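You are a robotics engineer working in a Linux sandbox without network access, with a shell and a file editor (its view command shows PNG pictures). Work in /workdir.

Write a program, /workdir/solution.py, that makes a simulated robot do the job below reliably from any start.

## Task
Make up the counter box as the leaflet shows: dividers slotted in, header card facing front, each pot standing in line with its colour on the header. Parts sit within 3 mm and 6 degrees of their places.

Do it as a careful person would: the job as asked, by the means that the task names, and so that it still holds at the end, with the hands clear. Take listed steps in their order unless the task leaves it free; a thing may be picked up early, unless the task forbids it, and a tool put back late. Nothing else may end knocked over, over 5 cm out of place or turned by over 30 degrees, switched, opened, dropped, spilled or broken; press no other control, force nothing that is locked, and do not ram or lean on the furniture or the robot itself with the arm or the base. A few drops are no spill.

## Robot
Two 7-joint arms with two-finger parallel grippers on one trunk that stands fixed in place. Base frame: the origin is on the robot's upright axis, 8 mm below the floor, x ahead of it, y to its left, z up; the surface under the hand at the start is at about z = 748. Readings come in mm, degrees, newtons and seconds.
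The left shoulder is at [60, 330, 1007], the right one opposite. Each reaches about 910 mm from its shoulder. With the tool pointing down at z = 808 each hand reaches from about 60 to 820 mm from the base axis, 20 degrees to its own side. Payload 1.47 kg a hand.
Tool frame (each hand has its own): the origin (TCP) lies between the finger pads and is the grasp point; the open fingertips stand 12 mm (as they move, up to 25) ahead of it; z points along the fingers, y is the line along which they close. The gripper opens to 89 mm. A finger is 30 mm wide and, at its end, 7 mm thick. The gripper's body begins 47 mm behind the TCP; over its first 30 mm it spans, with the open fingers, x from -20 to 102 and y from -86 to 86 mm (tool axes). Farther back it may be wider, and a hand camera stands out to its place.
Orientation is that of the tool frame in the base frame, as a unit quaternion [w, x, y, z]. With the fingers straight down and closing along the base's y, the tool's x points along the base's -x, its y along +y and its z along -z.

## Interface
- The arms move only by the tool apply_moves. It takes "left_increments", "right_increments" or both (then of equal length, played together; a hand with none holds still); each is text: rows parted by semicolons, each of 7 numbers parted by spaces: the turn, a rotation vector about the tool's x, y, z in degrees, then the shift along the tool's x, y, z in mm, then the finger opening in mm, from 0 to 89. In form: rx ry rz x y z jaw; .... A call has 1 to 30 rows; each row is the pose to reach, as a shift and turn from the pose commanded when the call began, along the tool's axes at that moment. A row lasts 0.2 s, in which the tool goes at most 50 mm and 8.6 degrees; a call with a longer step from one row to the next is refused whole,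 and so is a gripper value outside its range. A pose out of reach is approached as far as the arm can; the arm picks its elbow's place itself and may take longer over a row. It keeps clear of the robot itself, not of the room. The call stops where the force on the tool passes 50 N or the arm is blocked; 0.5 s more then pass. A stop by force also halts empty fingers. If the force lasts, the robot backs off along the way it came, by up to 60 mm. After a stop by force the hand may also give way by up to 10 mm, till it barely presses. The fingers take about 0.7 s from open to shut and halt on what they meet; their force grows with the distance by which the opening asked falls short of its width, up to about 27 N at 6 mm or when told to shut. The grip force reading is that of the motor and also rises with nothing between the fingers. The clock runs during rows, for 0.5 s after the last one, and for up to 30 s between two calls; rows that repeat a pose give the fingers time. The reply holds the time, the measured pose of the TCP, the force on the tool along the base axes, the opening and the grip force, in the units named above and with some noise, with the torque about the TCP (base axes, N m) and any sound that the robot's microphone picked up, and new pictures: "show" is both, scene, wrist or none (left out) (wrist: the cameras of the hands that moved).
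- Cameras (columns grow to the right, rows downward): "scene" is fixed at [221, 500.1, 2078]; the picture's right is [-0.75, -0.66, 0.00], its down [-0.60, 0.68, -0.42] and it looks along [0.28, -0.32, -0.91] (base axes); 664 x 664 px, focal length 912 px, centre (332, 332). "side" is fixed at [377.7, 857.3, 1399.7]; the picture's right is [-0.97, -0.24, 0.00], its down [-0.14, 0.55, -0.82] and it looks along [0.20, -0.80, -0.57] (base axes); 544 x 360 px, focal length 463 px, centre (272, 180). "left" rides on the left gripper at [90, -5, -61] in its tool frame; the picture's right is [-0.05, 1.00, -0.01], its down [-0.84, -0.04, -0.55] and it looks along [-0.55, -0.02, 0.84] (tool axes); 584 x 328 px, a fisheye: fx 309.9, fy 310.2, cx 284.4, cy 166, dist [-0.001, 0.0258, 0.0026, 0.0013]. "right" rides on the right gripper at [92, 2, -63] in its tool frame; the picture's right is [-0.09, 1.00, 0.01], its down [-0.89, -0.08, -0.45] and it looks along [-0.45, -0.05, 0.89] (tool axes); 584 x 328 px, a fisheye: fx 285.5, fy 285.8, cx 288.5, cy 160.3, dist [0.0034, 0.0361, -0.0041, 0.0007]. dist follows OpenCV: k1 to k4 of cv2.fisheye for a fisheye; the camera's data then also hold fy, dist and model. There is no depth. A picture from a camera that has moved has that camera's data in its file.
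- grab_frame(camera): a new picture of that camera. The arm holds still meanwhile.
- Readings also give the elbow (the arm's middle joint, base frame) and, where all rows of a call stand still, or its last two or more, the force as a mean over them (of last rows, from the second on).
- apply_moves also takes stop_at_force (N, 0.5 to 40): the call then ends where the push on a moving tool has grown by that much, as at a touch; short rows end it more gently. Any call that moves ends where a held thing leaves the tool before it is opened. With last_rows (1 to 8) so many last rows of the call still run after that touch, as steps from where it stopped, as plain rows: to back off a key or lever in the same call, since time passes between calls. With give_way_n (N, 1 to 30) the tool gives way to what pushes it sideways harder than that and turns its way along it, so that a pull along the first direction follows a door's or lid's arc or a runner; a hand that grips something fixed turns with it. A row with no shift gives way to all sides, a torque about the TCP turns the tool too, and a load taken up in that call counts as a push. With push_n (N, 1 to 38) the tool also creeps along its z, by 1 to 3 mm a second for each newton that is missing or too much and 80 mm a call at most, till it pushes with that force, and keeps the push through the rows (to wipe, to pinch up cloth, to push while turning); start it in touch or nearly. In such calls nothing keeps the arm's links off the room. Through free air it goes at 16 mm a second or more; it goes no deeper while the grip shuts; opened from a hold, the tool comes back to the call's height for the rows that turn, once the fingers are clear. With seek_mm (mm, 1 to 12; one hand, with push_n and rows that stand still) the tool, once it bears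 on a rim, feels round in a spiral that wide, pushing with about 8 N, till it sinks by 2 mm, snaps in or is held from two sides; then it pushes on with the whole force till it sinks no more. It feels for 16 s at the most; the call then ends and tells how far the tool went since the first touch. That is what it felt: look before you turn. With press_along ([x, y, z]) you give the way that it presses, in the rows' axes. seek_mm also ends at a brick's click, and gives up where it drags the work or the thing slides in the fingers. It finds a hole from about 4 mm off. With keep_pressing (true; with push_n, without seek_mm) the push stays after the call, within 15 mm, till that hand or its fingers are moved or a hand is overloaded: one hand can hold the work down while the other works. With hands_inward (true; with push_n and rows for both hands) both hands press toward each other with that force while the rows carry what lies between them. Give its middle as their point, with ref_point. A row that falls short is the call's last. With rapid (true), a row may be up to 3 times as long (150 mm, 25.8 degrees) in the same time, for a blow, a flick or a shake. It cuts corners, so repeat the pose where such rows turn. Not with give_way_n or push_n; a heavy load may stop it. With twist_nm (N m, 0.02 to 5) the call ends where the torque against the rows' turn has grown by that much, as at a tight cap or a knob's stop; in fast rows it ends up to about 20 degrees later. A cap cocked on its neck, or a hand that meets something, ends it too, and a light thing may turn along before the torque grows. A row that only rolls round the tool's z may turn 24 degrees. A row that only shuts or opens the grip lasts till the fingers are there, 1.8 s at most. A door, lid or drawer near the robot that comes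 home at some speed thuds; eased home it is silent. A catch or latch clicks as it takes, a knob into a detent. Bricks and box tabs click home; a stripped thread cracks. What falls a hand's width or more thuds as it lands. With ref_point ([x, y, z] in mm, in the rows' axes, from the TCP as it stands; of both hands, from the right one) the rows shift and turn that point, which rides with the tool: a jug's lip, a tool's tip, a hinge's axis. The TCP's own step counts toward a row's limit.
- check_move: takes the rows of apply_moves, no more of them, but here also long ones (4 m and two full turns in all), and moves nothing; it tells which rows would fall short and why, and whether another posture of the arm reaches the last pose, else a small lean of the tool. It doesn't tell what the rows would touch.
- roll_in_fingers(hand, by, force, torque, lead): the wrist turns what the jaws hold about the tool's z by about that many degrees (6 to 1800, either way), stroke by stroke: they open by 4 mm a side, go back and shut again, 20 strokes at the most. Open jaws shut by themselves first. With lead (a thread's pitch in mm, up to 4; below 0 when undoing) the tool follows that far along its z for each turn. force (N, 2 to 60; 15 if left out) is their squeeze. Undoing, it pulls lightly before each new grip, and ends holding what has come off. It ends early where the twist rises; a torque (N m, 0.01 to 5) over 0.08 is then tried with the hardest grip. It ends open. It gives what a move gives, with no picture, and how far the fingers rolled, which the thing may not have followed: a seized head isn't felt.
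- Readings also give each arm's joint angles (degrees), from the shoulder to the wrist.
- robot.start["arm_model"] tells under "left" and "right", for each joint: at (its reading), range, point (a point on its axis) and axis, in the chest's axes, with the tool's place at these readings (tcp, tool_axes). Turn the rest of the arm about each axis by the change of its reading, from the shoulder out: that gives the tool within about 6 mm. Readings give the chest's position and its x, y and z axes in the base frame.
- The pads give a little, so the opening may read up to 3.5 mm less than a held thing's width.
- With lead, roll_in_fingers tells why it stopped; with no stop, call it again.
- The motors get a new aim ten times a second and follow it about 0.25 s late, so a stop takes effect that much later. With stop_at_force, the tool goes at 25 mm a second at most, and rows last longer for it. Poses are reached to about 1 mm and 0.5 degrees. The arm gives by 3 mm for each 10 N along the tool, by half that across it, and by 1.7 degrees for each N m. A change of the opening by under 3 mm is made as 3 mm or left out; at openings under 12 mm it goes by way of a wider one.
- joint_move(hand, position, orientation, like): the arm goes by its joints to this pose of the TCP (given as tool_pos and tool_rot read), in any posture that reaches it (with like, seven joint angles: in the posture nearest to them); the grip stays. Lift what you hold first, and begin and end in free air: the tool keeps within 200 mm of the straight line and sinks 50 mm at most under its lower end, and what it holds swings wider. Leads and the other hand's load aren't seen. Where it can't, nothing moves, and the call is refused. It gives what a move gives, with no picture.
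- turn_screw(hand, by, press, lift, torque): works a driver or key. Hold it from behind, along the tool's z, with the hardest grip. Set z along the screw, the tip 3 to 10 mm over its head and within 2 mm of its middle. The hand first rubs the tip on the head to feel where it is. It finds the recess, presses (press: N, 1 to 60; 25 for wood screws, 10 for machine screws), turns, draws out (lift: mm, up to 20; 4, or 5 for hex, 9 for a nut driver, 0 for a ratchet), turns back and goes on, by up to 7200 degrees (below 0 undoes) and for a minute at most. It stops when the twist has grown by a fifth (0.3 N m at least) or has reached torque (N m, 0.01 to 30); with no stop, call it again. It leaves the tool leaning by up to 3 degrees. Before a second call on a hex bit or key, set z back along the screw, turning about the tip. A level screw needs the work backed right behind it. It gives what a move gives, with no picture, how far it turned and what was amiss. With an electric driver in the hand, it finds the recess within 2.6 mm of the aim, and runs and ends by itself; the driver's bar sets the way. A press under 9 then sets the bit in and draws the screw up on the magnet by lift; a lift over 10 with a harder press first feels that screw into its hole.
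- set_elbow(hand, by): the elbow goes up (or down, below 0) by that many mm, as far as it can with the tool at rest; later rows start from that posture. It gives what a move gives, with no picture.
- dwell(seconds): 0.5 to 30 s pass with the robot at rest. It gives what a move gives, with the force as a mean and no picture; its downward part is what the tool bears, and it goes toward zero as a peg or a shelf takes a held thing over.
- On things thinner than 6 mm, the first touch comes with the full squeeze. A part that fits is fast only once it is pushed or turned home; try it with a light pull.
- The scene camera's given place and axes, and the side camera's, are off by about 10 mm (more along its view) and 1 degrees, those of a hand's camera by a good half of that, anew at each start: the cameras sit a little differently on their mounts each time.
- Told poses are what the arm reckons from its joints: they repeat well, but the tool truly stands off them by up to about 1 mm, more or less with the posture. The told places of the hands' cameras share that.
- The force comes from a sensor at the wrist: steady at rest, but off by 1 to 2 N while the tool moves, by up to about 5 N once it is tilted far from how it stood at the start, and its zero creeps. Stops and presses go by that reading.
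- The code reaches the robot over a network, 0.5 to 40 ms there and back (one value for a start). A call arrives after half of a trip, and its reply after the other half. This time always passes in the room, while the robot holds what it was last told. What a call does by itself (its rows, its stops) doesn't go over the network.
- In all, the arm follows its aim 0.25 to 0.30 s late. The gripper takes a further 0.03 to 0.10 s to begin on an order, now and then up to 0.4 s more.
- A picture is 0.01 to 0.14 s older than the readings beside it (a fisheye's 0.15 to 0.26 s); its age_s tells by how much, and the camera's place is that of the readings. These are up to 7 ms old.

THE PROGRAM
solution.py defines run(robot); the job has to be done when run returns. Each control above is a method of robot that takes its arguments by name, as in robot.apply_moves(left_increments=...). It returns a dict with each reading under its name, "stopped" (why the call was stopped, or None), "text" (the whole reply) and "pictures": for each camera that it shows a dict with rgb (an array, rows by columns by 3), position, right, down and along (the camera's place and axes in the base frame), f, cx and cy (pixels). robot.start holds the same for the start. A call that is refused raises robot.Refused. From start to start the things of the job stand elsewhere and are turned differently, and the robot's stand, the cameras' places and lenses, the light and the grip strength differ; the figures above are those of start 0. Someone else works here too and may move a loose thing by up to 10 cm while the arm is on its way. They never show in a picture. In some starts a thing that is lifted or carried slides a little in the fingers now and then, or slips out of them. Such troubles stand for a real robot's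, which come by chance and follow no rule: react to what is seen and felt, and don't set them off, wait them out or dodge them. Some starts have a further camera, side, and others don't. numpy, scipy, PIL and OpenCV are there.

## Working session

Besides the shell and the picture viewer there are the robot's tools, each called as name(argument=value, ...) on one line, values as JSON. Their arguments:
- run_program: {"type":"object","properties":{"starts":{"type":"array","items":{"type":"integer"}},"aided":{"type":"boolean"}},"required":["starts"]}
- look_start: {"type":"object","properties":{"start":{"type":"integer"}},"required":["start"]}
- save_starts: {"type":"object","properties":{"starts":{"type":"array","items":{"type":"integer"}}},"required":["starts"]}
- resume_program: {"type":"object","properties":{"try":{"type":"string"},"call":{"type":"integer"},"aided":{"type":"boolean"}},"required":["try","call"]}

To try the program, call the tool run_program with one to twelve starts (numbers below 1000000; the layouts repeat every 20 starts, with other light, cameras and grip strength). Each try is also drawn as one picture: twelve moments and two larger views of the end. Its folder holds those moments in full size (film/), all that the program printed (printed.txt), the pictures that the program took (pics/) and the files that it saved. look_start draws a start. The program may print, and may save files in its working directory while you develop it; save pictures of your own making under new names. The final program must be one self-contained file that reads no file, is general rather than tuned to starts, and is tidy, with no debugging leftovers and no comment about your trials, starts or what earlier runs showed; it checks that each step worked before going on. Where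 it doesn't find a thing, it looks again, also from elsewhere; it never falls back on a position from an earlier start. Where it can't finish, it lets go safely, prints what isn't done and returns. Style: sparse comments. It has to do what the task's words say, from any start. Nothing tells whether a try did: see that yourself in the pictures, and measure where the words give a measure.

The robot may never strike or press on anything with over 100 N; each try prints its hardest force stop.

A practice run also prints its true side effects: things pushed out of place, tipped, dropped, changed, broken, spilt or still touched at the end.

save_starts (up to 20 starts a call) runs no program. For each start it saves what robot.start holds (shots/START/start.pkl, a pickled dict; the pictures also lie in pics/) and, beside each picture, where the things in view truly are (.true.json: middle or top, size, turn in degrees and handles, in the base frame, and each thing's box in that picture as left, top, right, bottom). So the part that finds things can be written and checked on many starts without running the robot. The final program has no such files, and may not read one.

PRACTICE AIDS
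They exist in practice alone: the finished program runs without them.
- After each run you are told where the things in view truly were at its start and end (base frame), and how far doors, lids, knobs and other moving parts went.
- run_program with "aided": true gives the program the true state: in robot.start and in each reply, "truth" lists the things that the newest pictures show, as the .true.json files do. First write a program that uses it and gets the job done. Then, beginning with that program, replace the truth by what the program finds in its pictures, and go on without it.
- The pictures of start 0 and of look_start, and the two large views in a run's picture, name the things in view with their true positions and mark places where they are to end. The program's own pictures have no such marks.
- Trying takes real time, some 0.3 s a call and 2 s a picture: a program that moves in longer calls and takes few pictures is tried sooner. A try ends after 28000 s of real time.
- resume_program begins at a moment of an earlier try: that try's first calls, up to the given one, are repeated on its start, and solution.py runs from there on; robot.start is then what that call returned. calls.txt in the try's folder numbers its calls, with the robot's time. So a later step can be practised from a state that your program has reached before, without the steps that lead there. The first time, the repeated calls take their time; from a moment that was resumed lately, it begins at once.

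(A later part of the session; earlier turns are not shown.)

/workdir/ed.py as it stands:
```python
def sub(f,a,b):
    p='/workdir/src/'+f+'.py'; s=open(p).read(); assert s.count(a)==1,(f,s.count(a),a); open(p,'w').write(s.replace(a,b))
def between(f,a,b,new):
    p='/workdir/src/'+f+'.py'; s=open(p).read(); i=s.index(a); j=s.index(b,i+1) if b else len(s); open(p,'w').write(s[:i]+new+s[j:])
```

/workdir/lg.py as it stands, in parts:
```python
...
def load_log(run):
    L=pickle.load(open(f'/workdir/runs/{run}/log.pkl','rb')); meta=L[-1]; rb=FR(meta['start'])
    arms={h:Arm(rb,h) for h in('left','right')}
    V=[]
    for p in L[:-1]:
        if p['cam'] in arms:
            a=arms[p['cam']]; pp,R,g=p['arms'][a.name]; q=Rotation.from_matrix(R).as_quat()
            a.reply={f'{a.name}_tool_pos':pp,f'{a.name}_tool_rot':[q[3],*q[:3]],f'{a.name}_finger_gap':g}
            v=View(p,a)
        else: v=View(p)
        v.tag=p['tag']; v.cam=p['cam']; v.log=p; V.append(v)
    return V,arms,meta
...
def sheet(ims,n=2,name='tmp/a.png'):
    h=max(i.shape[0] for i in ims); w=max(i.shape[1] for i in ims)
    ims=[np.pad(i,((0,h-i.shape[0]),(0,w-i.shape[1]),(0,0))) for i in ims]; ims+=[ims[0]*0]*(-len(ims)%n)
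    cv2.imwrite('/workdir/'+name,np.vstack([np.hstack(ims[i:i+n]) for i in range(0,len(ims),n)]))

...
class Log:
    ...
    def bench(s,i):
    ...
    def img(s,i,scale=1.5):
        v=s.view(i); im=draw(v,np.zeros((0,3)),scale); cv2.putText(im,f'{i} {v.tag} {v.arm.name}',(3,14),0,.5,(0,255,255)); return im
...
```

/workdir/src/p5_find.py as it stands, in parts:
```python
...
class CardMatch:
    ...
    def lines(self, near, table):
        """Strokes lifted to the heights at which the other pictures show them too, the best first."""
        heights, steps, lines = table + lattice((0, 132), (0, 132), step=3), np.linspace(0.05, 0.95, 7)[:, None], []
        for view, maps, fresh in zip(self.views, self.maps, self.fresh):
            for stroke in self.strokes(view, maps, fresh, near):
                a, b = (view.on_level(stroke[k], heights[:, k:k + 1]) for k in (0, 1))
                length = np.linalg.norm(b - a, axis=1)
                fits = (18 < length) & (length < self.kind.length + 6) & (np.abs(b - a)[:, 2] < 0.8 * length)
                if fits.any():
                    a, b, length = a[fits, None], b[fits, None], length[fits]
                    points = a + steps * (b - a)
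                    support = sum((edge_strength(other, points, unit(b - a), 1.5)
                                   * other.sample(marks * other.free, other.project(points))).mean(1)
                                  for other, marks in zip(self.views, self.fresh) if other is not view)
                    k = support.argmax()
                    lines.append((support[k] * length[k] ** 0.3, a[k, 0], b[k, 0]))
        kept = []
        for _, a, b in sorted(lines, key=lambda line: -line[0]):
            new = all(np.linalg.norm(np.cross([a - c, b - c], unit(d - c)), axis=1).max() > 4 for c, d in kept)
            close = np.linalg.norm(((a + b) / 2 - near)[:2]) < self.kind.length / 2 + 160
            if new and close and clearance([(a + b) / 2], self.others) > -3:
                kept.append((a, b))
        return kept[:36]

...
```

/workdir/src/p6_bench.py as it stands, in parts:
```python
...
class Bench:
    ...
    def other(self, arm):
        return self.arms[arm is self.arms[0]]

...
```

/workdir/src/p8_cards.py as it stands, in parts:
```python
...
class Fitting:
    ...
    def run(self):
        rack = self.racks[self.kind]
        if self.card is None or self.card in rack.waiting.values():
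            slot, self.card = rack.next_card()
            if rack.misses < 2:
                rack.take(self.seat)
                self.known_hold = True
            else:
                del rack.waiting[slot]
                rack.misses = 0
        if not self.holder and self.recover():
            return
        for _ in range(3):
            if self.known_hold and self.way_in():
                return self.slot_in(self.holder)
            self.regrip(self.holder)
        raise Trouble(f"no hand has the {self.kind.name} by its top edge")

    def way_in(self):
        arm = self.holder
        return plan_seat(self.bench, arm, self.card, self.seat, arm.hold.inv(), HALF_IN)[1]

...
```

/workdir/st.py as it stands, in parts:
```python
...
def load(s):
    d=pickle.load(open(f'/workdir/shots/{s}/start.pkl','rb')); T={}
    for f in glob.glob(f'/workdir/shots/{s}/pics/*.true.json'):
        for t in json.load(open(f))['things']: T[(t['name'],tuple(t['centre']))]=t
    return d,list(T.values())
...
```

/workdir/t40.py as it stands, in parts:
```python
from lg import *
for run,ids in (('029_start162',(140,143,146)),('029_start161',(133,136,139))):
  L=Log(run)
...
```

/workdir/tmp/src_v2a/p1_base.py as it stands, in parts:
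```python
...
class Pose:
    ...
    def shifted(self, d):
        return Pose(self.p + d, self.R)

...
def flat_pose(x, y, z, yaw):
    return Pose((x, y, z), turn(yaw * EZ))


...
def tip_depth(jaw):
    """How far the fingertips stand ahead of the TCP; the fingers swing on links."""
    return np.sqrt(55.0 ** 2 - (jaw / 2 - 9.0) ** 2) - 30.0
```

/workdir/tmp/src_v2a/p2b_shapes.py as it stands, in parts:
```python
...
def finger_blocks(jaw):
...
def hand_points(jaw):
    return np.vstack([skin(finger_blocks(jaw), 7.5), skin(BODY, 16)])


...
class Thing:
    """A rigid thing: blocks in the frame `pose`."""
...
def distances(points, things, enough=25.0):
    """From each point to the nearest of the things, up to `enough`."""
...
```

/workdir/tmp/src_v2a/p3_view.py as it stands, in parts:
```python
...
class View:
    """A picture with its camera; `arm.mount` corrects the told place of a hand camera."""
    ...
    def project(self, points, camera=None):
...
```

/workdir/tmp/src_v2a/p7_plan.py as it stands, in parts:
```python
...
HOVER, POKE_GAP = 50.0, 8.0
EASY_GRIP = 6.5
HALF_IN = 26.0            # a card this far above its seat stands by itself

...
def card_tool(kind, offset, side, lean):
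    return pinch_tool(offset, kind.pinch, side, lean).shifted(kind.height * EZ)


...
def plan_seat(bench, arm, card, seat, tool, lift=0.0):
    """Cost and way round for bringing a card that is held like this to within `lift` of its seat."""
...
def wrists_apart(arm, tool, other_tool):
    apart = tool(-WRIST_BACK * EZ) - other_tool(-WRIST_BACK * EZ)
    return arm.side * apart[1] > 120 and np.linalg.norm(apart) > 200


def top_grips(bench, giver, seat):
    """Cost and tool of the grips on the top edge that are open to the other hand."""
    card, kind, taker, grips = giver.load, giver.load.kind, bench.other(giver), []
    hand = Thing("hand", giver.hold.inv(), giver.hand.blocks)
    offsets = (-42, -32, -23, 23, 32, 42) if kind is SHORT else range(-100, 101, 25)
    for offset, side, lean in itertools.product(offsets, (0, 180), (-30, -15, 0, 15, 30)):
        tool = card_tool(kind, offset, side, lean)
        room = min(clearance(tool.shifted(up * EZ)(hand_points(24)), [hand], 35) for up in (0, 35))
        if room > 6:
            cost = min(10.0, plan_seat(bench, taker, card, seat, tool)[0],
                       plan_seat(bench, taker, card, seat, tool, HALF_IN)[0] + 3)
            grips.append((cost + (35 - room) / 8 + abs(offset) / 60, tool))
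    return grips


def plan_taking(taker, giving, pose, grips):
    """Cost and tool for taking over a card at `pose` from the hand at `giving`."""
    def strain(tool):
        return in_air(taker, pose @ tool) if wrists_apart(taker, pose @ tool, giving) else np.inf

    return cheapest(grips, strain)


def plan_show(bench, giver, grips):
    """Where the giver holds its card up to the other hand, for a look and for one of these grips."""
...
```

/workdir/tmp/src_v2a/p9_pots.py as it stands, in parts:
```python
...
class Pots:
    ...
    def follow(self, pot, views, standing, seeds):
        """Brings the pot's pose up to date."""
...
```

```bash
cd /workdir && cat t8.py | head -30; python - <<'E'
from ed import *
between('p7_plan','def top_grips(','def plan_taking(','''def closeness(held, width, tools):
    """The cost of putting a second hand on a card with each of the tools, beside the hand at `held`."""
    points = np.array([[tool.shifted(up * EZ)(hand_points(24)) for up in (0, 35)] for tool in tools])
    room = distances(points, [Thing("hand", held, BODY + finger_blocks(width))], 35).min((1, 2))
    return np.where(room > 6, (35 - room) / 8 + [abs(tool(25 * EZ)[0]) / 60 for tool in tools], np.inf)


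@lru_cache(maxsize=None)
def edge_grips(kind):
    """The tools for a card's top edge, and the cost of passing the card from each to each."""
    offsets = (-42, -32, -23, 23, 32, 42) if kind is SHORT else np.linspace(-112, 112, 9)
    tools = [card_tool(kind, *grip) for grip in itertools.product(offsets, (0, 180), range(-30, 31, 15))]
    return tools, np.array([closeness(tool, 3, tools) for tool in tools])


def top_grips(bench, giver, seat):
    """Cost and tool of the grips that are open to the other hand, with the passes that must follow."""
    card, (tools, passing) = giver.load, edge_grips(giver.load.kind)
    costs = np.array([[min(plan_seat(bench, arm, card, seat, tool, lift)[0] + lift / 9 for lift in (0, HALF_IN))
                       for tool in tools] for arm in (bench.other(giver), giver)])
    for _ in range(3):
        costs = np.minimum(costs, 5 + (passing + costs[::-1, None]).min(-1))
    costs = costs[0] + closeness(giver.hold.inv(), giver.gap, tools)
    return [(cost, tool) for cost, tool in zip(costs, tools) if cost < np.inf]


''')
sub('p8_cards','''        for _ in range(3):
            if self.known_hold and self.way_in():''','''        for _ in range(6):
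            if self.known_hold and self.way_in():''')
E
cat > t42.py <<'E'
"""handover chains, planned"""
from lg import *
rng=np.random.default_rng(0)
def chain(b,arm,card,seat):
    out=[]
    for n in range(6):
        tool=arm.hold.inv(); out.append('%s %d/%d/%d'%(arm.name[0],tool(25*EZ)[0],np.sign(tool.R[0,0]),round(np.degrees(np.arcsin(tool.R[2,0])))))
        if plan_seat(b,arm,card,seat,tool,HALF_IN)[1]: return out+['OK']
        G=top_grips(b,arm,seat)
        try: P=plan_show(b,arm,G)
        except Trouble as e: return out+[str(e)]
        if not G: return out+['none']
        t=plan_taking(b.other(arm),P,P@arm.hold,G)[1]; arm.load=None; arm=b.other(arm); arm.load=card; arm.hold=t.inv(); arm.reply[arm.name+'_finger_gap']=3
    return out
import io,contextlib
for run,i in (('029_start162',140),('029_start161',133),('029_start165',177)):
    L=Log(run); t0=time.time()
    for k in range(7):
        b,v=L.bench(i); arm=[a for a in b.arms if a.hold][0]; card=[t for t in b.things if t.kind is HEADER][0]
        if k: arm=b.arms[k%2]; T=edge_grips(HEADER)[0]; arm.hold=T[rng.integers(len(T))].inv(); arm.reply[arm.name+'_finger_gap']=3
        arm.load=card; arm.width=3
        with contextlib.redirect_stdout(io.StringIO()): r=chain(b,arm,card,flat_pose(CHANNEL,0,-DEPTH,90))
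        print(run,r,'%.0f s'%(time.time()-t0)); t0=time.time()
E
python t42.py
```

```text
from lg import *
B=pickle.load(open('tmp/boxes.pkl','rb'))
for s in range(20):
    d,T=load(s); b=Bench(FR(d)); box=b.box.pose=flat_pose(*B[s]); table=b.table()
    for a in b.arms: a.box=box
    for t in T:
        c=t['centre']; n=t['name']
        if 'pot' in n: b.things.append(Thing(n,flat_pose(c[0],c[1],table,0),POT,n.split()[0]))
        else:
            k=[k for k in(LONG,SHORT,HEADER) if k.name==n][0]
            b.things.append(Thing(n,flat_pose(c[0],c[1],table+6,t['yaw']+180*(k is HEADER)),[k.block],k))
    print(s,len(b.things)); t0=time.time()
    def do(card,seat):
        try: g=plan_card(b,card,seat)
        except Trouble as e: print('   !!!',e)
        card.pose=box@seat
    do([t for t in b.things if t.kind is LONG][0],flat_pose(0,0,-DEPTH,90))
    so=sys.stdout; sys.stdout=open('tmp/o.txt','w')
    for c,y in zip([t for t in b.things if t.kind is SHORT],LONG.notches[::-1]): do(c,flat_pose(0,y,-DEPTH,0))
    sys.stdout.close(); sys.stdout=so; print(open('tmp/o.txt').read().split('\n')[0], open('tmp/o.txt').read().count('!!!'))
    t1=time.time(); o=''; used={c:0 for c in HUES}
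    for p in sorted([t for t in b.things if t.blocks is POT],key=lambda t:t.pose.p[0]):
        k=list(HUES).index(p.kind); place=box(((1-2*used[p.kind])*ROW,(2-k)*PITCH,-DEPTH)); used[p.kind]+=1
        r=[plan_pot(b,a,p,place,POT_JAW)[0] for a in b.arms]; o+=f' {p.kind[:2]} {r[0]:.1f}/{r[1]:.1f}'; p.pose=Pose(place)
    print('  ',o); t2=time.time()
    do([t for t in b.things if t.kind is HEADER][0],flat_pose(CHANNEL,0,-DEPTH,90))
print(t1-t0,t2-t1,time.time()-t2)
029_start162 ['r -8/1/-15', 'l -111/-1/-30', 'r 111/1/-30', 'l -111/-1/-30', 'r 111/1/-30', 'l -111/-1/-30'] 18 s
029_start162 ['r 84/-1/-15', 'l -111/-1/-30', 'r 111/1/-30', 'l -111/-1/-30', 'r 111/1/-30', 'l -111/-1/-30'] 2 s
029_start162 ['l 28/-1/0', 'r -111/-1/-30', 'OK'] 0 s
029_start162 ['r 0/-1/-15', 'l 83/1/-30', 'OK'] 0 s
029_start162 ['l -55/1/30', 'r 111/1/-30', 'l -111/-1/-30', 'r 111/1/-30', 'l -111/-1/-30', 'r 111/1/-30'] 2 s
029_start162 ['r -56/-1/0', 'l 111/-1/30', 'OK'] 0 s
029_start162 ['l -111/1/15', 'r 111/1/-30', 'l -111/-1/-30', 'r 111/1/-30', 'l -111/-1/-30', 'r 111/1/-30'] 2 s
029_start161 ['r 62/1/15', 'l -111/-1/-30', 'r 28/1/15', 'OK'] 1 s
029_start161 ['r -111/-1/-15', 'OK'] 0 s
029_start161 ['l -112/1/-15', 'r 111/1/-30', 'l -28/-1/15', 'OK'] 1 s
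029_start161 ['r -83/-1/-30', 'OK'] 0 s
029_start161 ['l 84/1/15', 'r -111/1/30', 'OK'] 0 s
029_start161 ['r 27/-1/15', 'l -111/-1/-30', 'r 28/1/15', 'OK'] 1 s
029_start161 ['l 112/1/0', 'OK'] 0 s
029_start165 ['l 115/-1/15', 'r 0/-1/-30', 'OK'] 0 s
029_start165 ['r 0/-1/-30', 'OK'] 0 s
029_start165 ['l 28/1/30', 'r 111/1/-30', 'l 0/-1/0', 'OK'] 1 s
029_start165 ['r 112/-1/0', 'l -111/-1/-30', 'r 28/1/15', 'OK'] 1 s
029_start165 ['l 56/-1/-30', 'r 111/1/-30', 'l 0/-1/0', 'OK'] 1 s
029_start165 ['r 28/-1/-15', 'OK'] 0 s
029_start165 ['l 0/-1/15', 'OK'] 0 s
```

```bash
cd /workdir && python - <<'E'
from ed import *
sub('p7_plan','''    return np.where(room > 6, (35 - room) / 8 + [abs(tool(25 * EZ)[0]) / 60 for tool in tools], np.inf)
''','''    apart = np.linalg.norm([tool(-WRIST_BACK * EZ) - held(-WRIST_BACK * EZ) for tool in tools], axis=1)
    lever = np.abs([tool(tip_depth(3) * EZ)[0] for tool in tools])
    return np.where((room > 6) & (apart > WRISTS_APART), (35 - room) / 8 + lever / 60, np.inf)
''')
sub('p7_plan','np.linalg.norm(apart) > 200','np.linalg.norm(apart) > WRISTS_APART')
sub('p7_plan','EASY_GRIP = 6.5\n','EASY_GRIP, WRISTS_APART = 6.5, 200.0\n')
E
python t42.py
```

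```text
029_start162 ['r -8/1/-15', 'l -111/-1/-30', 'r 28/-1/0', 'l 111/1/-30', 'OK'] 18 s
029_start162 ['r 84/-1/-15', 'l -111/-1/-30', 'r 28/-1/0', 'l 111/1/-30', 'OK'] 1 s
029_start162 ['l 28/-1/0', 'r -111/-1/-30', 'OK'] 0 s
029_start162 ['r 0/-1/-15', 'l 83/1/-30', 'OK'] 0 s
029_start162 ['l -55/1/30', 'r 111/1/-30', 'l -28/1/0', 'r -111/-1/-30', 'OK'] 1 s
029_start162 ['r -56/-1/0', 'l 111/-1/30', 'OK'] 0 s
029_start162 ['l -111/1/15', 'r 111/1/-30', 'l -28/1/0', 'r -111/-1/-30', 'OK'] 1 s
029_start161 ['r 62/1/15', 'l -111/-1/-30', 'r 28/1/15', 'OK'] 1 s
029_start161 ['r -111/-1/-15', 'OK'] 0 s
029_start161 ['l -112/1/-15', 'r 111/1/-30', 'l -28/-1/15', 'OK'] 1 s
029_start161 ['r -83/-1/-30', 'OK'] 0 s
029_start161 ['l 84/1/15', 'r -111/1/30', 'OK'] 0 s
029_start161 ['r 27/-1/15', 'l -111/-1/-30', 'r 28/1/15', 'OK'] 1 s
029_start161 ['l 112/1/0', 'OK'] 0 s
029_start165 ['l 115/-1/15', 'r 0/-1/-30', 'OK'] 0 s
029_start165 ['r 0/-1/-30', 'OK'] 0 s
029_start165 ['l 28/1/30', 'r 111/1/-30', 'l 0/-1/0', 'OK'] 1 s
029_start165 ['r 112/-1/0', 'l -111/-1/-30', 'r 28/1/15', 'OK'] 1 s
029_start165 ['l 56/-1/-30', 'r 111/1/-30', 'l 0/-1/0', 'OK'] 1 s
029_start165 ['r 28/-1/-15', 'OK'] 0 s
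029_start165 ['l 0/-1/15', 'OK'] 0 s
```

```bash
cd /workdir && cat > t43.py <<'E'
from lg import *
B=pickle.load(open('tmp/boxes.pkl','rb')); ims=[]
for s in range(20):
    d,T=load(s); v=View(d['pictures']['scene']); z=B[s][2]-RIM
    xs,ys=np.arange(1050,150,-4.),np.arange(750,-750,-4.)
    P=np.stack([*np.meshgrid(xs,ys,indexing='ij'),np.full((len(xs),len(ys)),z)],-1); uv=v.project(P).astype(np.float32)
    im=cv2.remap(d['pictures']['scene']['rgb'][...,::-1].copy(),uv[...,0],uv[...,1],1)
    for x in (300,400): cv2.line(im,(0,int((1050-x)/4)),(999,int((1050-x)/4)),(0,255,255),1)
    cv2.line(im,(187,200),(187,230),(0,0,255),1); cv2.putText(im,str(s),(3,14),0,.5,(0,0,255)); ims.append(im)
sheet(ims,4)
E
python t43.py
```

```text
(no output)
```

View /workdir/tmp/a.png

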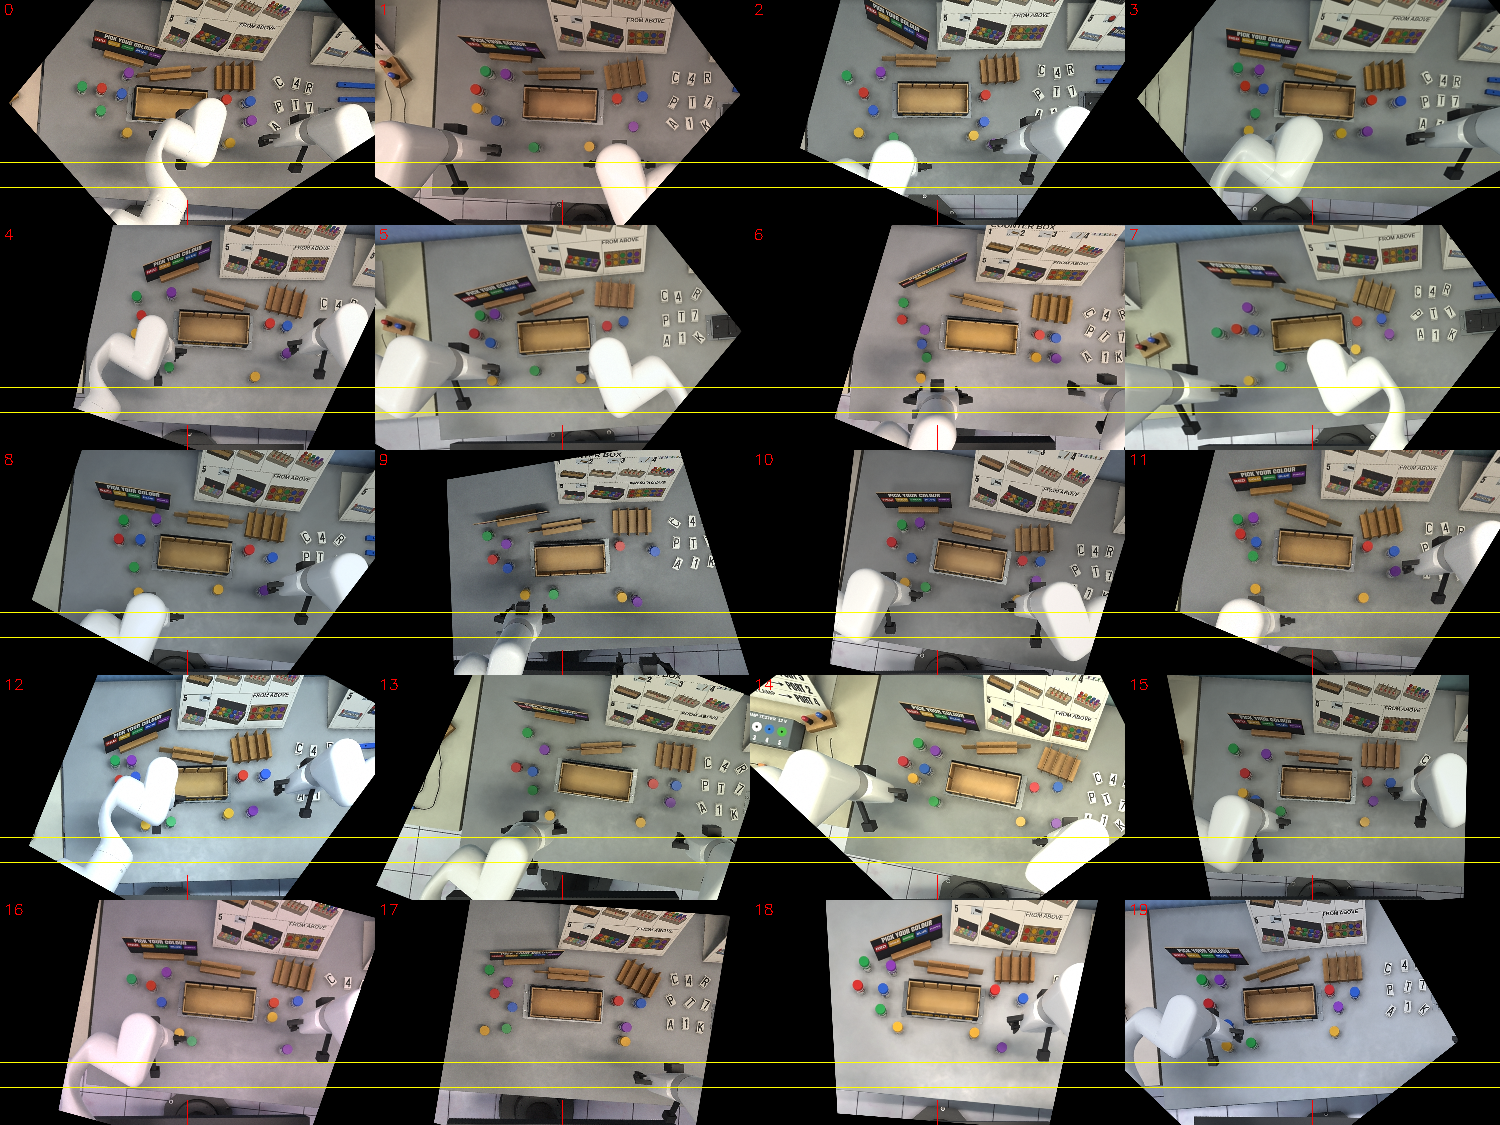

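```bash
cd /workdir && cat > t44.py <<'E'
import glob,re,collections
tot=collections.Counter(); sl=collections.Counter(); seen=set()
for f in sorted(glob.glob('runs/*/out.txt')):
    n=0; kind=None; prev=''; ev=[]
    for l in open(f):
        m=re.match(r'\s*plan (long|short|header)',l)
        if m: kind=m.group(1)
        if l.lstrip().startswith('drawn'): n+=1; cur=kind; tot[cur]+=1
        if l.startswith('  pot '): n+=1; cur='pot'; tot[cur]+=1
        if l.lstrip().startswith(('lifted','taken over')): n+=1; cur='re'+str(kind); tot[cur]+=1
        if 'TEST' in l and 'drop' in l: tot[cur]-=1
        if 'slipped out' in l and l.startswith('TROUBLE') and 'TEST' not in prev: ev.append((n,cur)); sl[cur]+=1
        if '##' not in l: prev=l
    if ev: print(f[5:-8],n,ev)
print(tot,sl)
E
python t44.py
```

```text
014_start10 3 [(2, 'short')]
014_start13 10 [(9, 'pot')]
015_start2 21 [(18, 'pot'), (21, 'header')]
016_start101 20 [(5, 'short')]
016_start117 2 [(2, 'short')]
021_start107 21 [(10, 'pot'), (17, 'pot')]
021_start109 17 [(10, 'pot')]
021_start120 17 [(13, 'pot')]
023_start124 5 [(3, 'relong')]
025_start149 26 [(18, 'pot')]
027_start150 11 [(3, 'reshort')]
027_start151 5 [(3, 'reshort')]
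029_start160 20 [(5, 'short')]
029_start161 41 [(9, 'pot')]
029_start166 22 [(10, 'pot'), (17, 'pot')]
029_start167 20 [(16, 'pot')]
Counter({'pot': 467, 'short': 194, 'long': 64, 'reheader': 54, 'reshort': 47, 'relong': 33, 'header': 31}) Counter({'pot': 11, 'short': 4, 'reshort': 2, 'header': 1, 'relong': 1})
```

```bash
cd /workdir && for s in 163 164; do awk '/TEST drop long/{f=1} f' runs/029_start$s/out.txt | grep -v "overview\|upturned\|  match\|  rack" | cut -c1-210 | sed -n '3p;10,34p' | cut -c1-170; echo; done; sed -n '/^class CardMatch/,/^def circle/p' src/p5_find.py
```

```text
   pic 18 views_round r call 83 t 121.0 [73, 45, -23, 76, -43, 75, 114]
   pic 30 views_round l call 125 t 178.7 [-33, 40, 49, 101, 46, 38, -108]
   pic 31 views_round l call 129 t 184.1 [16, 26, 16, 94, -26, 31, 30]
   pic 32 views_round l call 132 t 187.5 [80, 53, -41, 77, -36, 57, 106]
   pic 33 views_round r call 138 t 197.0 [79, 50, -39, 80, -39, 58, 108]
   pic 34 views_round r call 142 t 201.5 [14, 24, 16, 97, -26, 30, 30]
   pic 35 views_round r call 145 t 206.2 [-34, 38, 47, 101, 47, 40, -109]
      card long divider [717.  -4. 762.] 23 0.19 0.19
      ways [460.3 366.3 366.3 460.3]
   rescue: card at [717.  -4. 762.] 84 23
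   pickup cost inf
   rescue push right [ 719.83 -156.73  779.75] [ 4.15 39.78  0.  ]
   pushed r t 226.8 F [-0.4, -0.2, -1.5] gap 0.0 slack 83 [21, 48, -2, 81, -5, 35, 23] 
   pic 36 views_round r call 155 t 233.5 [74, 54, -33, 69, -40, 63, 107]
   pic 37 views_round r call 159 t 237.7 [21, 28, 11, 90, -24, 32, 30]
   pic 38 views_round r call 162 t 242.2 [-31, 44, 51, 98, 39, 36, -103]
   pic 39 views_round l call 168 t 252.1 [-35, 37, 45, 102, 49, 42, -110]
   pic 40 views_round l call 172 t 257.5 [20, 23, 6, 98, -18, 27, 25]
   pic 41 views_round l call 175 t 260.9 [69, 61, -38, 57, -27, 73, 102]
      card long divider [717.  -4. 763.] 23 0.18 0.18
      ways [475.1 370.2 370.2 475.1]
   rescue: card at [717.  -4. 763.] 84 23
   pickup cost inf
   rescue push right [ 719.77 -156.58  780.42] [ 4.19 39.78  0.  ]
   pushed r t 284.2 F [-0.4, -0.2, -1.7] gap 0.0 slack 82 [22, 48, -3, 81, -3, 35, 22] 
   pic 42 views_round r call 187 t 290.7 [75, 55, -33, 69, -40, 62, 106]

   pic 18 views_round r call 83 t 125.4 [83, 36, -37, 100, -45, 67, 121]
   pic 30 views_round l call 125 t 184.1 [-17, 42, 45, 95, 39, 34, -98]
   pic 31 views_round l call 129 t 189.2 [44, 34, -7, 79, -5, 39, 20]
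   pic 32 views_round l call 132 t 192.7 [81, 63, -41, 56, -23, 65, 97]
   pic 33 views_round r call 138 t 202.5 [78, 46, -43, 90, -38, 63, 114]
   pic 34 views_round r call 142 t 207.5 [-18, 16, 37, 117, -41, 17, 39]
   pic 35 views_round r call 145 t 212.7 [-35, 28, 30, 109, 65, 54, -125]
      card long divider [570. -79. 776.] 8 0.06 0.06
      card long divider [567. -78. 768.] 10 0.08 0.08
      card long divider [567. -78. 767.] 9 0.08 0.08
      card long divider [ 564. -133.  767.] 10 0.06 0.06
      ways [-361.2 -394.1 -394.1 -361.2]
   rescue: card at [567. -78. 768.] 87 10
   pickup cost 3.320716178371251
   rescue plan left tips [-27.   1.  24.] z [-0.1  -0.28 -0.96] (15, 21, 3)
   pic 36 pick_up l call 151 t 234.7 [16, 44, 24, 81, 0, 53, -58]
      hover [-0.22 -0.73 -3.84]
   gripped l t 240.3 F [-6.1, 1.9, 5.0] gap 8.0 slack 85 [18, 47, 23, 82, -1, 47, -58] 
   lifted l t 242.7 F [-0.6, -1.2, -0.3] gap 6.7 slack 79 [18, 44, 24, 80, 0, 53, -57] 
   show plan left z [ 0.26 -0.48 -0.84] yaw 4 card up [0.   0.5  0.87] 0
   showing l t 246.3 F [-1.7, -1.5, -0.4] gap 6.7 slack 272 [9, 0, 24, 130, 38, 24, 5] 
   pic 37 inspect r call 160 t 250.0 [-16, 0, 24, 114, 36, 70, 74]
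   TRUE new long divider [ 689. -128.  752.] yaw 85.0 tilt 45 [737.0, 767.0] in box [ 75. -23. -35.]
   pic 38 inspect r call 163 t 252.3 [0, 25, 30, 71, 0, 90, 69]
   pic 39 inspect r call 166 t 257.0 [1, -15, 3, 138, 77, 65, -116]
      measure 2.5 -0.01 [-0.79  6.61  6.83] [-14.27  -1.28  -0.71]

class CardMatch:
    """Scores poses of a card by how well the face that each camera sees stands out as an even patch of board."""

    def __init__(self, views, kind, others):
        self.views, self.kind, self.others, self.rows = views, kind, others, face_rows(kind)
        self.maps = [np.dstack([view.feature(brown), view.feature(dark), view.feature(vivid), depth_map(view, others)])
                     for view in views]
        self.fresh = [unexplained(view, others, maps[..., 3].copy()) for view, maps in zip(views, self.maps)]

    def sums(self, p, R, width):
        """The evidence for each pose, and the length of outline that shows."""
        along, length, on_patch = carried(0 * p, R, self.rows[:, 3:6]), self.rows[:, 6], self.rows[:, 7] > 0
        inward = np.cross(R[:, None, :, 1], along)
        agreed, shown = np.zeros((2, len(p)))
        for view, maps, fresh in zip(self.views, self.maps, self.fresh):
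            facing = np.sum(unit(view.camera.p - p - R @ self.kind.middle) * R[..., 1], -1)[:, None]
            printed = (facing > 0) & (self.kind is HEADER)
            points = carried(p + 1.5 * np.sign(facing) * R[..., 1], R, self.rows[:, :3])
            uv, deep = view.project(points), view.project(points + 9 * inward)
            normal = unit(view.project(points + along) - uv)[..., ::-1] * [-width, width]
            normal *= np.sign(np.sum(normal * (deep - uv), -1, keepdims=True))
            tones = [view.sample(view.feature(tone, width), at)
                     for at in (uv - normal, uv + normal, (uv + deep) / 2, deep)]
            edge, *within = (1 - 1 / (1 + 5 * np.linalg.norm(a - b, axis=-1)) for a, b in zip(tones, tones[1:]))
            seen = (view.sample(maps, uv + 1.5 * normal) + view.sample(maps, deep)) / 2
            coloured = np.where(on_patch, seen[..., 2], np.where(printed, seen[..., 1:3].max(-1), seen[..., 0]))
            evidence = coloured * (edge * view.sample(fresh, uv) + 0.2 - 0.7 * np.maximum(*within)) - 0.25
            in_sight = np.linalg.norm(view.camera.p - points, axis=-1) < view.sample(maps, uv)[..., 3] + 1
            weight = length * in_sight * (printed | ~on_patch) * ramp(np.abs(facing), 0.15, 0.45)
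            agreed += np.sum(weight * evidence, 1)
            shown += weight.sum(1)
        sunk = self.sunk(carried(p, R, self.rows[~on_patch, :3]))
        return agreed - len(self.views) * sunk @ length[~on_patch], shown

    def sunk(self, points):
        """One for points that lie deep in something solid; the box has its slots."""
        total = np.zeros(points.shape[:-1])
        for thing in self.others:
            if thing.name in ("table", "box", "rack", "backdrop"):
                local = thing.pose.inv()(points)
                depth = np.max([np.minimum(local - b[0], b[1] - local).min(-1) for b in thing.blocks], axis=0)
                if thing.blocks is BOX:
                    depth *= np.abs(local[..., [0, 0, 1, 1, 1, 1]] - (0, CHANNEL, *LONG.notches)).min(-1) > 2.5
                total += ramp(depth, 1.5, 4) * (1 if thing.blocks is BOX else 0.5)
        return total

    def best(self, seeds, spans, pivot, width):
        """The best pose near the seeds, and its mean evidence."""
        spans = np.array(spans, float)
        pose, _ = climb(lambda p, R: self.sums(p, R, width)[0], seeds, spans, pivot)
        pose, score = climb(lambda p, R: self.sums(p, R, 1.0)[0], [pose] * 3, spans / 3, pivot)
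        whole = 2 * (self.kind.length + self.kind.height) * len(self.views)
        shown = self.sums(pose.p[None], pose.R[None], 1.0)[1][0]
        return self.polish(pose, spans > 0), 2 * score / (shown + whole)

    def polish(self, pose, free):
        kind, edges = self.kind, card_edges(self.kind, self.kind.length / 28)
        seen = [(view, visible_edges(view, pose, edges, [kind.block], self.others)) for view in self.views]

        def sharpness(p, R):
            return sum((edge_strength(view, carried(p, R, rows[:, :3]), carried(0 * p, R, rows[:, 3:]), 1.0).sum(1)
                        for view, rows in seen if len(rows)), np.zeros(len(p)))

        spans = free * np.array([0.7, 0.7, 0.7, 1.5, 80 / kind.length, 80 / kind.length])
        return climb(sharpness, [pose], spans, kind.middle)[0]

    def in_fingers(self, guess, pinch, scale, spans=(3, 0, 2, 0, 1.5, 0)):
        """The pose of a card that may have slid in its own plane, and its mean evidence."""
        seeds = [guess.nudged(pinch + (x, 0, z), angle * EY).nudged(-pinch) for x, z, angle in itertools.product(
            *(lattice((-span * scale, span * scale), step=step)[:, 0] for span, step in ((7, 7), (8, 4), (9, 3))))]
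        p, R = np.array([seed.p for seed in seeds]), np.array([seed.R for seed in seeds])
        pose, likeness = self.best([seeds[k] for k in np.argsort(-self.sums(p, R, 2.5)[0])[:80]], spans, pinch, 1.5)
        d=guess.inv()@pose; print('      measure',scale,round(likeness,2),d(pinch)-pinch,rotvec(d.R))  #DEV
        return pose, likeness

    def strokes(self, view, maps, fresh, near):
        """The longest straight borders of board in a picture that no known thing accounts for, as pairs of pixels."""
        image = np.clip(100 * view.feature(tone, 1.0) - 300, 0, 255)
        found = [cv2.createLineSegmentDetector().detect(np.uint8(image[..., k]))[0] for k in (0, 2)]
        ends = np.vstack([np.zeros((1, 2, 2))] + [lines.reshape(-1, 2, 2) for lines in found if lines is not None])
        run = ends[:, 1:] - ends[:, :1]
        uv, normal = ends[:, :1] + np.linspace(0.1, 0.9, 9)[:, None] * run, unit(run)[..., ::-1] * [-3, 3]
        shades = 2 if self.kind is HEADER else 1
        board = np.maximum(*(view.sample(maps, uv + s * normal)[..., :shades].max(-1) for s in (-1, 1)))
        miss = np.linalg.norm(np.cross(view.rays(uv), near - view.camera.p), axis=-1)
        worth = np.mean(board * view.sample(fresh, uv) * view.clear(uv) * (miss < self.kind.length / 2 + 130), 1)
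        order = np.argsort(-worth ** 2 * np.linalg.norm(run[:, 0], axis=1))[:20]
        return ends[order[worth[order] > 0.15]]

    def lines(self, near, table):
        """Strokes lifted to the heights at which the other pictures show them too, the best first."""
        heights, steps, lines = table + lattice((0, 132), (0, 132), step=3), np.linspace(0.05, 0.95, 7)[:, None], []
        for view, maps, fresh in zip(self.views, self.maps, self.fresh):
            for stroke in self.strokes(view, maps, fresh, near):
                a, b = (view.on_level(stroke[k], heights[:, k:k + 1]) for k in (0, 1))
                length = np.linalg.norm(b - a, axis=1)
                fits = (18 < length) & (length < self.kind.length + 6) & (np.abs(b - a)[:, 2] < 0.8 * length)
                if fits.any():
                    a, b, length = a[fits, None], b[fits, None], length[fits]
                    points = a + steps * (b - a)
                    support = sum((edge_strength(other, points, unit(b - a), 1.5)
                                   * other.sample(marks * other.free, other.project(points))).mean(1)
                                  for other, marks in zip(self.views, self.fresh) if other is not view)
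                    k = support.argmax()
                    lines.append((support[k] * length[k] ** 0.3, a[k, 0], b[k, 0]))
        kept = []
        for _, a, b in sorted(lines, key=lambda line: -line[0]):
            new = all(np.linalg.norm(np.cross([a - c, b - c], unit(d - c)), axis=1).max() > 4 for c, d in kept)
            close = np.linalg.norm(((a + b) / 2 - near)[:2]) < self.kind.length / 2 + 160
            if new and close and clearance([(a + b) / 2], self.others) > -3:
                kept.append((a, b))
        return kept[:36]

    def right_way_round(self, pose, before):
        """Notches and print tell how the card lies; where they do not, it has turned as little as may be."""
        middle = self.kind.middle
        ways = [pose.nudged(middle, 180 * axis).nudged(-middle) for axis in (0 * EX, EX, EY, EZ)]
        agreed, _ = self.sums(np.array([way.p for way in ways]), np.array([way.R for way in ways]), 1.0)
        print('      ways',agreed.round(1))  #DEV
        turned = np.array([way.gap(before)[1] - 90 * way.R[:, 0] @ before.R[:, 0] for way in ways])
        return ways[np.argmax(agreed - turned / 200)]

    def hinged(self, edge, shifts, count):
        """The best poses that have a long edge on the x axis of `edge`, shifted by one of `shifts`."""
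        turns = edge.R @ turn(np.arange(0, 360, 10)[:, None] * EX)
        p, R = np.repeat(edge(shifts), len(turns), axis=0), np.tile(turns, (len(shifts), 1, 1))
        if self.kind is HEADER:
            p = np.r_[p, p, p + HEADER.height * R[..., 2], p + HEADER.height * R[..., 2]]
            R = np.concatenate([R @ turn(180 * axis) for axis in (0 * EZ, EZ, EX, EY)])
        return [Pose(p[k], R[k]) for k in np.argsort(-self.sums(p, R, 2.5)[0])[:count]]

    def doubt(self, pose, before):
        """A fallen card rests on something, and not far from where it fell."""
        kind = self.kind
        far = np.linalg.norm((pose(kind.middle) - before(kind.middle))[:2]) - kind.height - kind.length / 10
        return 0.2 * ramp(far, 70, 270) + 0.05 * ramp(clearance(pose(skin([kind.block], 8)), self.others), 3, 10)

    def search(self, before, table, least):
        """Looks for a card that has fallen from the pose `before`; None if it does not show."""
        kind, fits = self.kind, []
        spans = (5, 2, 2, 5, 300 / kind.length, 300 / kind.length)
        below = [flat_pose(*before.p[:2], table + z, before.yaw) for z in (1, RACK_FLOOR, RACK_HEIGHT, RIM)]
        seeds = [pose for edge in below for pose in self.hinged(edge, np.arange(-24, 25, 4)[:, None] * EY, 4)]
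        lines = self.lines(before(kind.middle), table)
        for first in range(0, max(len(lines), 1), 9):
            for a, b in lines[first:first + 9]:
                x, y = unit(b - a), unit(np.cross(EZ, b - a))
                spare = max(0.0, kind.length - np.linalg.norm(b - a)) / 2
                seeds += self.hinged(Pose((a + b) / 2, np.column_stack([x, y, np.cross(x, y)])),
                                     lattice((-spare, spare), step=6 + kind.length / 25) * EX, 3)
            pose, likeness = self.best(seeds, spans, kind.middle, 2.0)
            fits.append((pose, likeness - self.doubt(pose, before)))
            print('      card',kind.name,fits[-1][0](kind.middle).round(),round(fits[-1][0].tilt),round(likeness,2),round(fits[-1][1],2))  #DEV
            if fits[-1][1] > 0.16:
                break
            seeds = []
        pose, likeness = max(fits, key=lambda fit: fit[1])
        return self.right_way_round(pose, before) if likeness > least else None


def unexplained(view, things, depth):
    """Nearly zero along the edges that these things show in the picture, one elsewhere."""
    marks = np.ones_like(depth)
    for thing in things:
        if thing.blocks is not POT and thing.name not in ("table", "plate", "hand", "backdrop"):
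            blocks = thing.blocks + LINER_SEAMS * (thing.blocks is BOX)
            points = thing.pose(np.vstack([block_edges(b, 1.0) for b in blocks])[:, :3])
            uv = view.project(points)
            shows = view.inside(uv) & (np.linalg.norm(points - view.camera.p, axis=1) < view.sample(depth, uv) + 4)
            marks[tuple(np.rint(uv[shows]).astype(int).T[::-1])] = 0.2
    return cv2.erode(marks, np.ones((5, 5)))


# ---------------------------------------------------------------- pots

def circle(count):
```

```bash
cd /workdir && cat > t45.py <<'E'
from lg import *
A=Log('029_start164'); B=Log('029_start163')
sheet([A.img(i,1) for i in (30,31,32,36,37,39)]+[B.img(i,1) for i in (30,31,32)],3)
E
python t45.py; awk '/TEST drop long/{f=1} f' runs/029_start164/out.txt | grep "showing\|TROUBLE" | cut -c1-120 | head -5
```

```text
TROUBLE test drop
   showing l t 246.3 F [-1.7, -1.5, -0.4] gap 6.7 slack 272 [9, 0, 24, 130, 38, 24, 5] 
TROUBLE the long divider is not seen in the hand
   showing l t 263.6 F [-1.6, -1.5, -0.4] gap 6.7 slack 273 [9, 0, 24, 130, 38, 24, 5] 
TROUBLE the long divider is not seen in the hand
```

View /workdir/tmp/a.png

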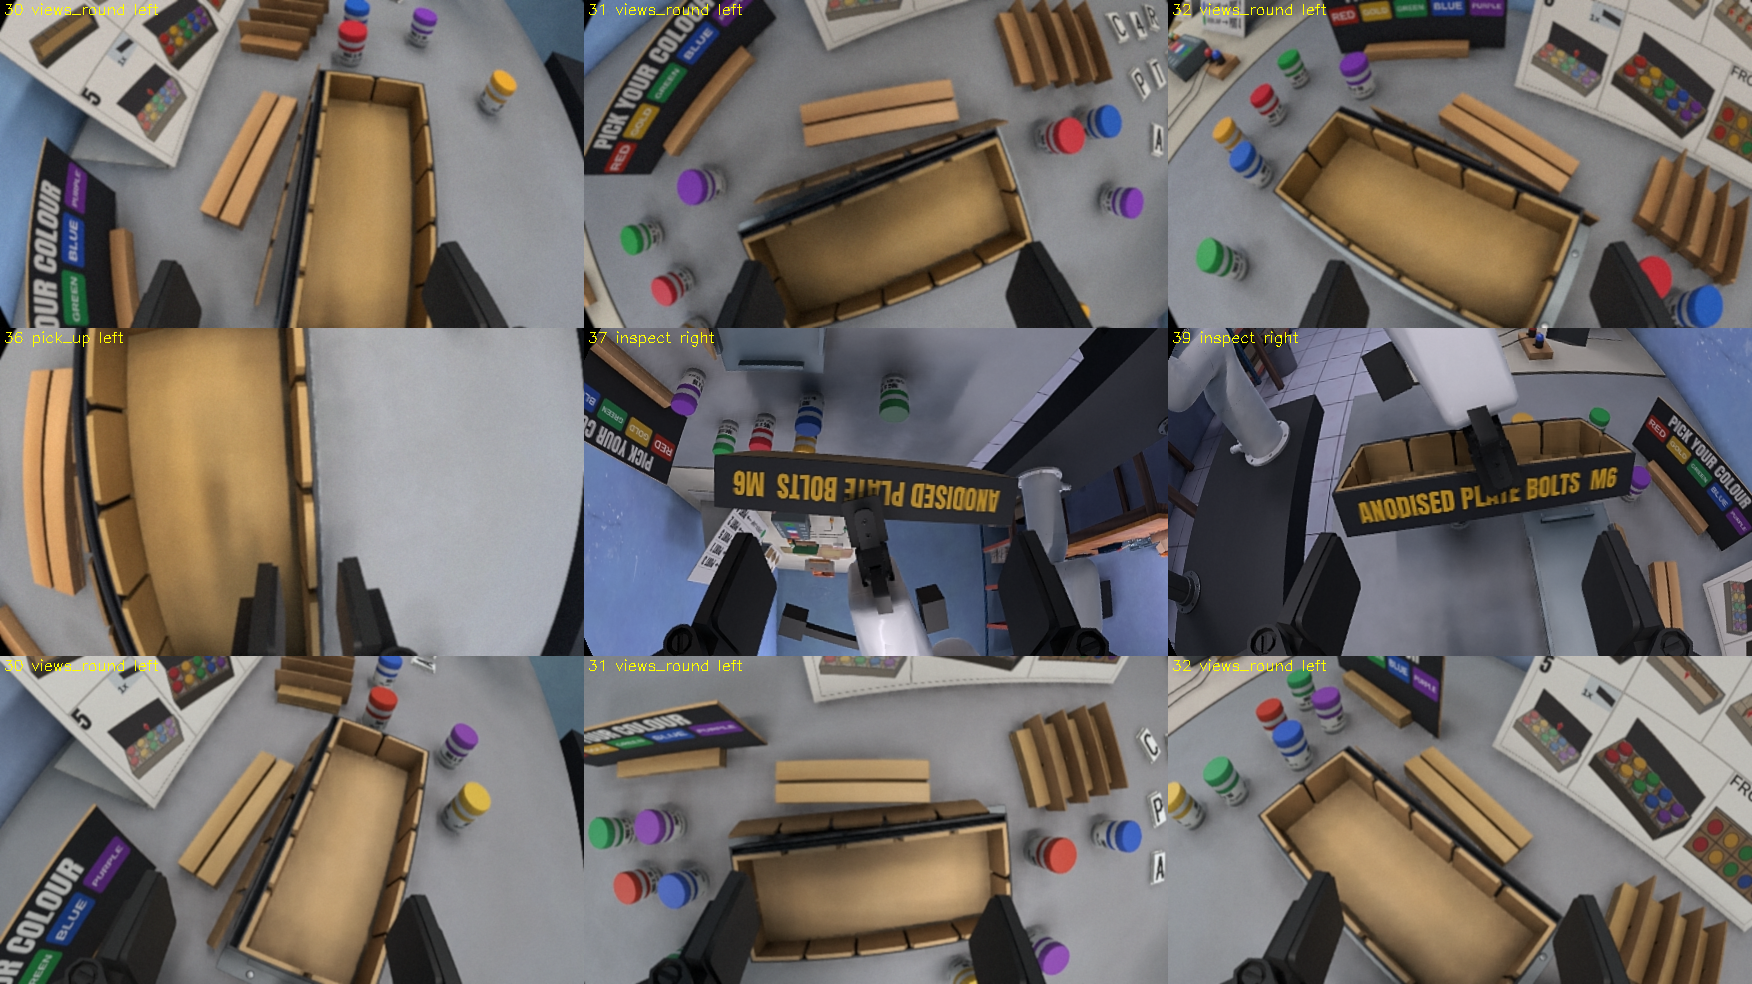

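```bash
cd /workdir && cat t38.py; cat src/p3_view.py | sed -n '1,60p'; sed -n '/^def climb/,/^def carried/p' src/p4_match.py; nproc
```

```text
"""card searches of the logged rescues, against the truth"""
from lg import *
import re,io,contextlib
for d in sorted(glob.glob(f'runs/{sys.argv[1]}/log.pkl')):
    run=d.split('/')[1]; L=Log(run); tags=''.join({'overview':'o','views_round':'v'}.get(p['tag'],'.') for p in L.L[:-1])
    for m in list(re.finditer('(?<=o)(v{12}|v{6})(?=vvvo|[^ov]|$)',tags))[:2]:
      for n in range(6,m.end()-m.start()+1,6):
        ids=list(range(m.start(),m.start()+n)); b=L.bench(ids[0])[0]; V=[L.view(i) for i in ids]
        T=[t for v in V for t in v.truth if t['name'] in KINDS and (t["tilt"]>4 or "026" in run and t["name"][0]=="s")]
        if not T: continue
        T=max(T,key=lambda t:t["centre"][1]) if "026" in run else T[0]; k=KINDS[T['name']]; card=max([t for t in b.things if t.kind is k],key=lambda t:t.pose.p[2]); s=io.StringIO(); t0=time.time()
        with contextlib.redirect_stdout(s): P=CardMatch(V,k,b.obstacles(card)).search(card.pose,b.table(),.01)
        print(run,n,k.name,P and ((P(k.middle)-T['centre']).round(),round(P.tilt)),T['tilt'],[l.split()[-1] for l in s.getvalue().splitlines() if 'card' in l],'%.0f s'%(time.time()-t0))


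# ---------------------------------------------------------------- pictures

class View:
    """A picture with its camera; `arm.mount` corrects the told place of a hand camera."""

    def __init__(self, picture, arm=None):
        self.told, self.arm = told_camera(picture), arm
        self.tool, self.jaw = (arm.pose, arm.gap) if arm else (None, None)
        self.focal = np.array([picture["f"], picture.get("fy", picture["f"])])
        self.centre = np.array([picture["cx"], picture["cy"]])
        self.dist = np.array(picture["dist"]) if picture.get("model") == "fisheye" else None
        self.rgb = np.asarray(picture["rgb"], np.float32)
        self.size = np.array(self.rgb.shape[1::-1])
        self.cache = {}
        self.balance()
        self.free = np.ones(self.rgb.shape[:2], np.float32)
        if arm:
            self.free = self.without([Thing("fingers", self.tool, finger_blocks(self.jaw))]).free

    def without(self, things):
        """The same picture with these things masked out."""
        view, free = copy.copy(self), np.ones_like(self.free)
        for thing in things:
            for b in thing.blocks:
                points = thing.pose(lattice(*(b + [[-1.5], [1.5]]).T, step=15))
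                outline = self.project(points[(points - self.camera.p) @ self.camera.R[:, 2] > 20])
                if len(outline):
                    cv2.fillConvexPoly(free, cv2.convexHull(np.rint(outline).astype(np.int32)), 0)
        view.free = self.free * cv2.erode(free, np.ones((7, 7)))
        return view

    def balance(self):
        """Takes the grey table as white, then works out hue and saturation."""
        smooth = cv2.GaussianBlur(self.rgb, (0, 0), 0.8) + 2
        pixels = smooth[::4, ::4].reshape(-1, 3)
        pixels = pixels[(pixels.min(1) > 45) & (pixels.max(1) < 245)]
        tint = np.log(pixels / pixels[:, 1:2]) if len(pixels) else np.zeros((1, 3))
        white = np.zeros(3)
        for width in (0.3, 0.2, 0.12, 0.08, 0.08):
            near = np.linalg.norm(tint - white, axis=1) < width
            if near.sum() > 50:
                white = np.median(tint[near], axis=0)
        self.white = np.exp(white).astype(np.float32)
        self.colour = smooth / self.white
        self.hue, self.sat, self.value = cv2.split(cv2.cvtColor(self.colour, cv2.COLOR_RGB2HSV))

    @property
    def camera(self):
        return self.told.nudged(self.arm.mount[:3], self.arm.mount[3:]) if self.arm else self.told

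    def project(self, points, camera=None):
        camera = camera or self.camera
        c = (np.asarray(points) - camera.p) @ camera.R
        if self.dist is None:
            return self.centre + self.focal * c[..., :2] / np.maximum(c[..., 2:], 1e-3)
        r = np.maximum(np.hypot(c[..., 0], c[..., 1]), 1e-9)
        t = np.arctan2(r, c[..., 2])
        bent = t * np.polyval(np.r_[self.dist[::-1], 1], np.minimum(t * t, 2.0))
def climb(score, seeds, spans, pivot, rounds=12):
    """Lets many poses climb `score` in ever finer steps and weeds them out; gives the best and its score."""
    chance = np.random.default_rng(0)
    p, R = np.array([seed.p for seed in seeds]), np.array([seed.R for seed in seeds])
    for k in range(rounds):
        count = max(16, 160 // len(p))
        steps = chance.normal(size=(len(p), count, 6)) * spans * 0.06 ** (k / rounds)
        steps[:, 0] = 0
        tried_R = R[:, None] @ turn(steps[..., 3:].reshape(-1, 3)).reshape(-1, count, 3, 3)
        tried_p = p[:, None] + (steps[..., :3] + pivot) @ R.transpose(0, 2, 1) - tried_R @ pivot
        scores = score(tried_p.reshape(-1, 3), tried_R.reshape(-1, 3, 3)).reshape(-1, count)
        kept = np.argsort(-scores.max(1))[:max(1, round(0.62 * len(p)))]
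        best = kept, scores.argmax(1)[kept]
        p, R = tried_p[best], tried_R[best]
    return Pose(p[0], R[0]), scores.max()


def carried(p, R, points):
2
```

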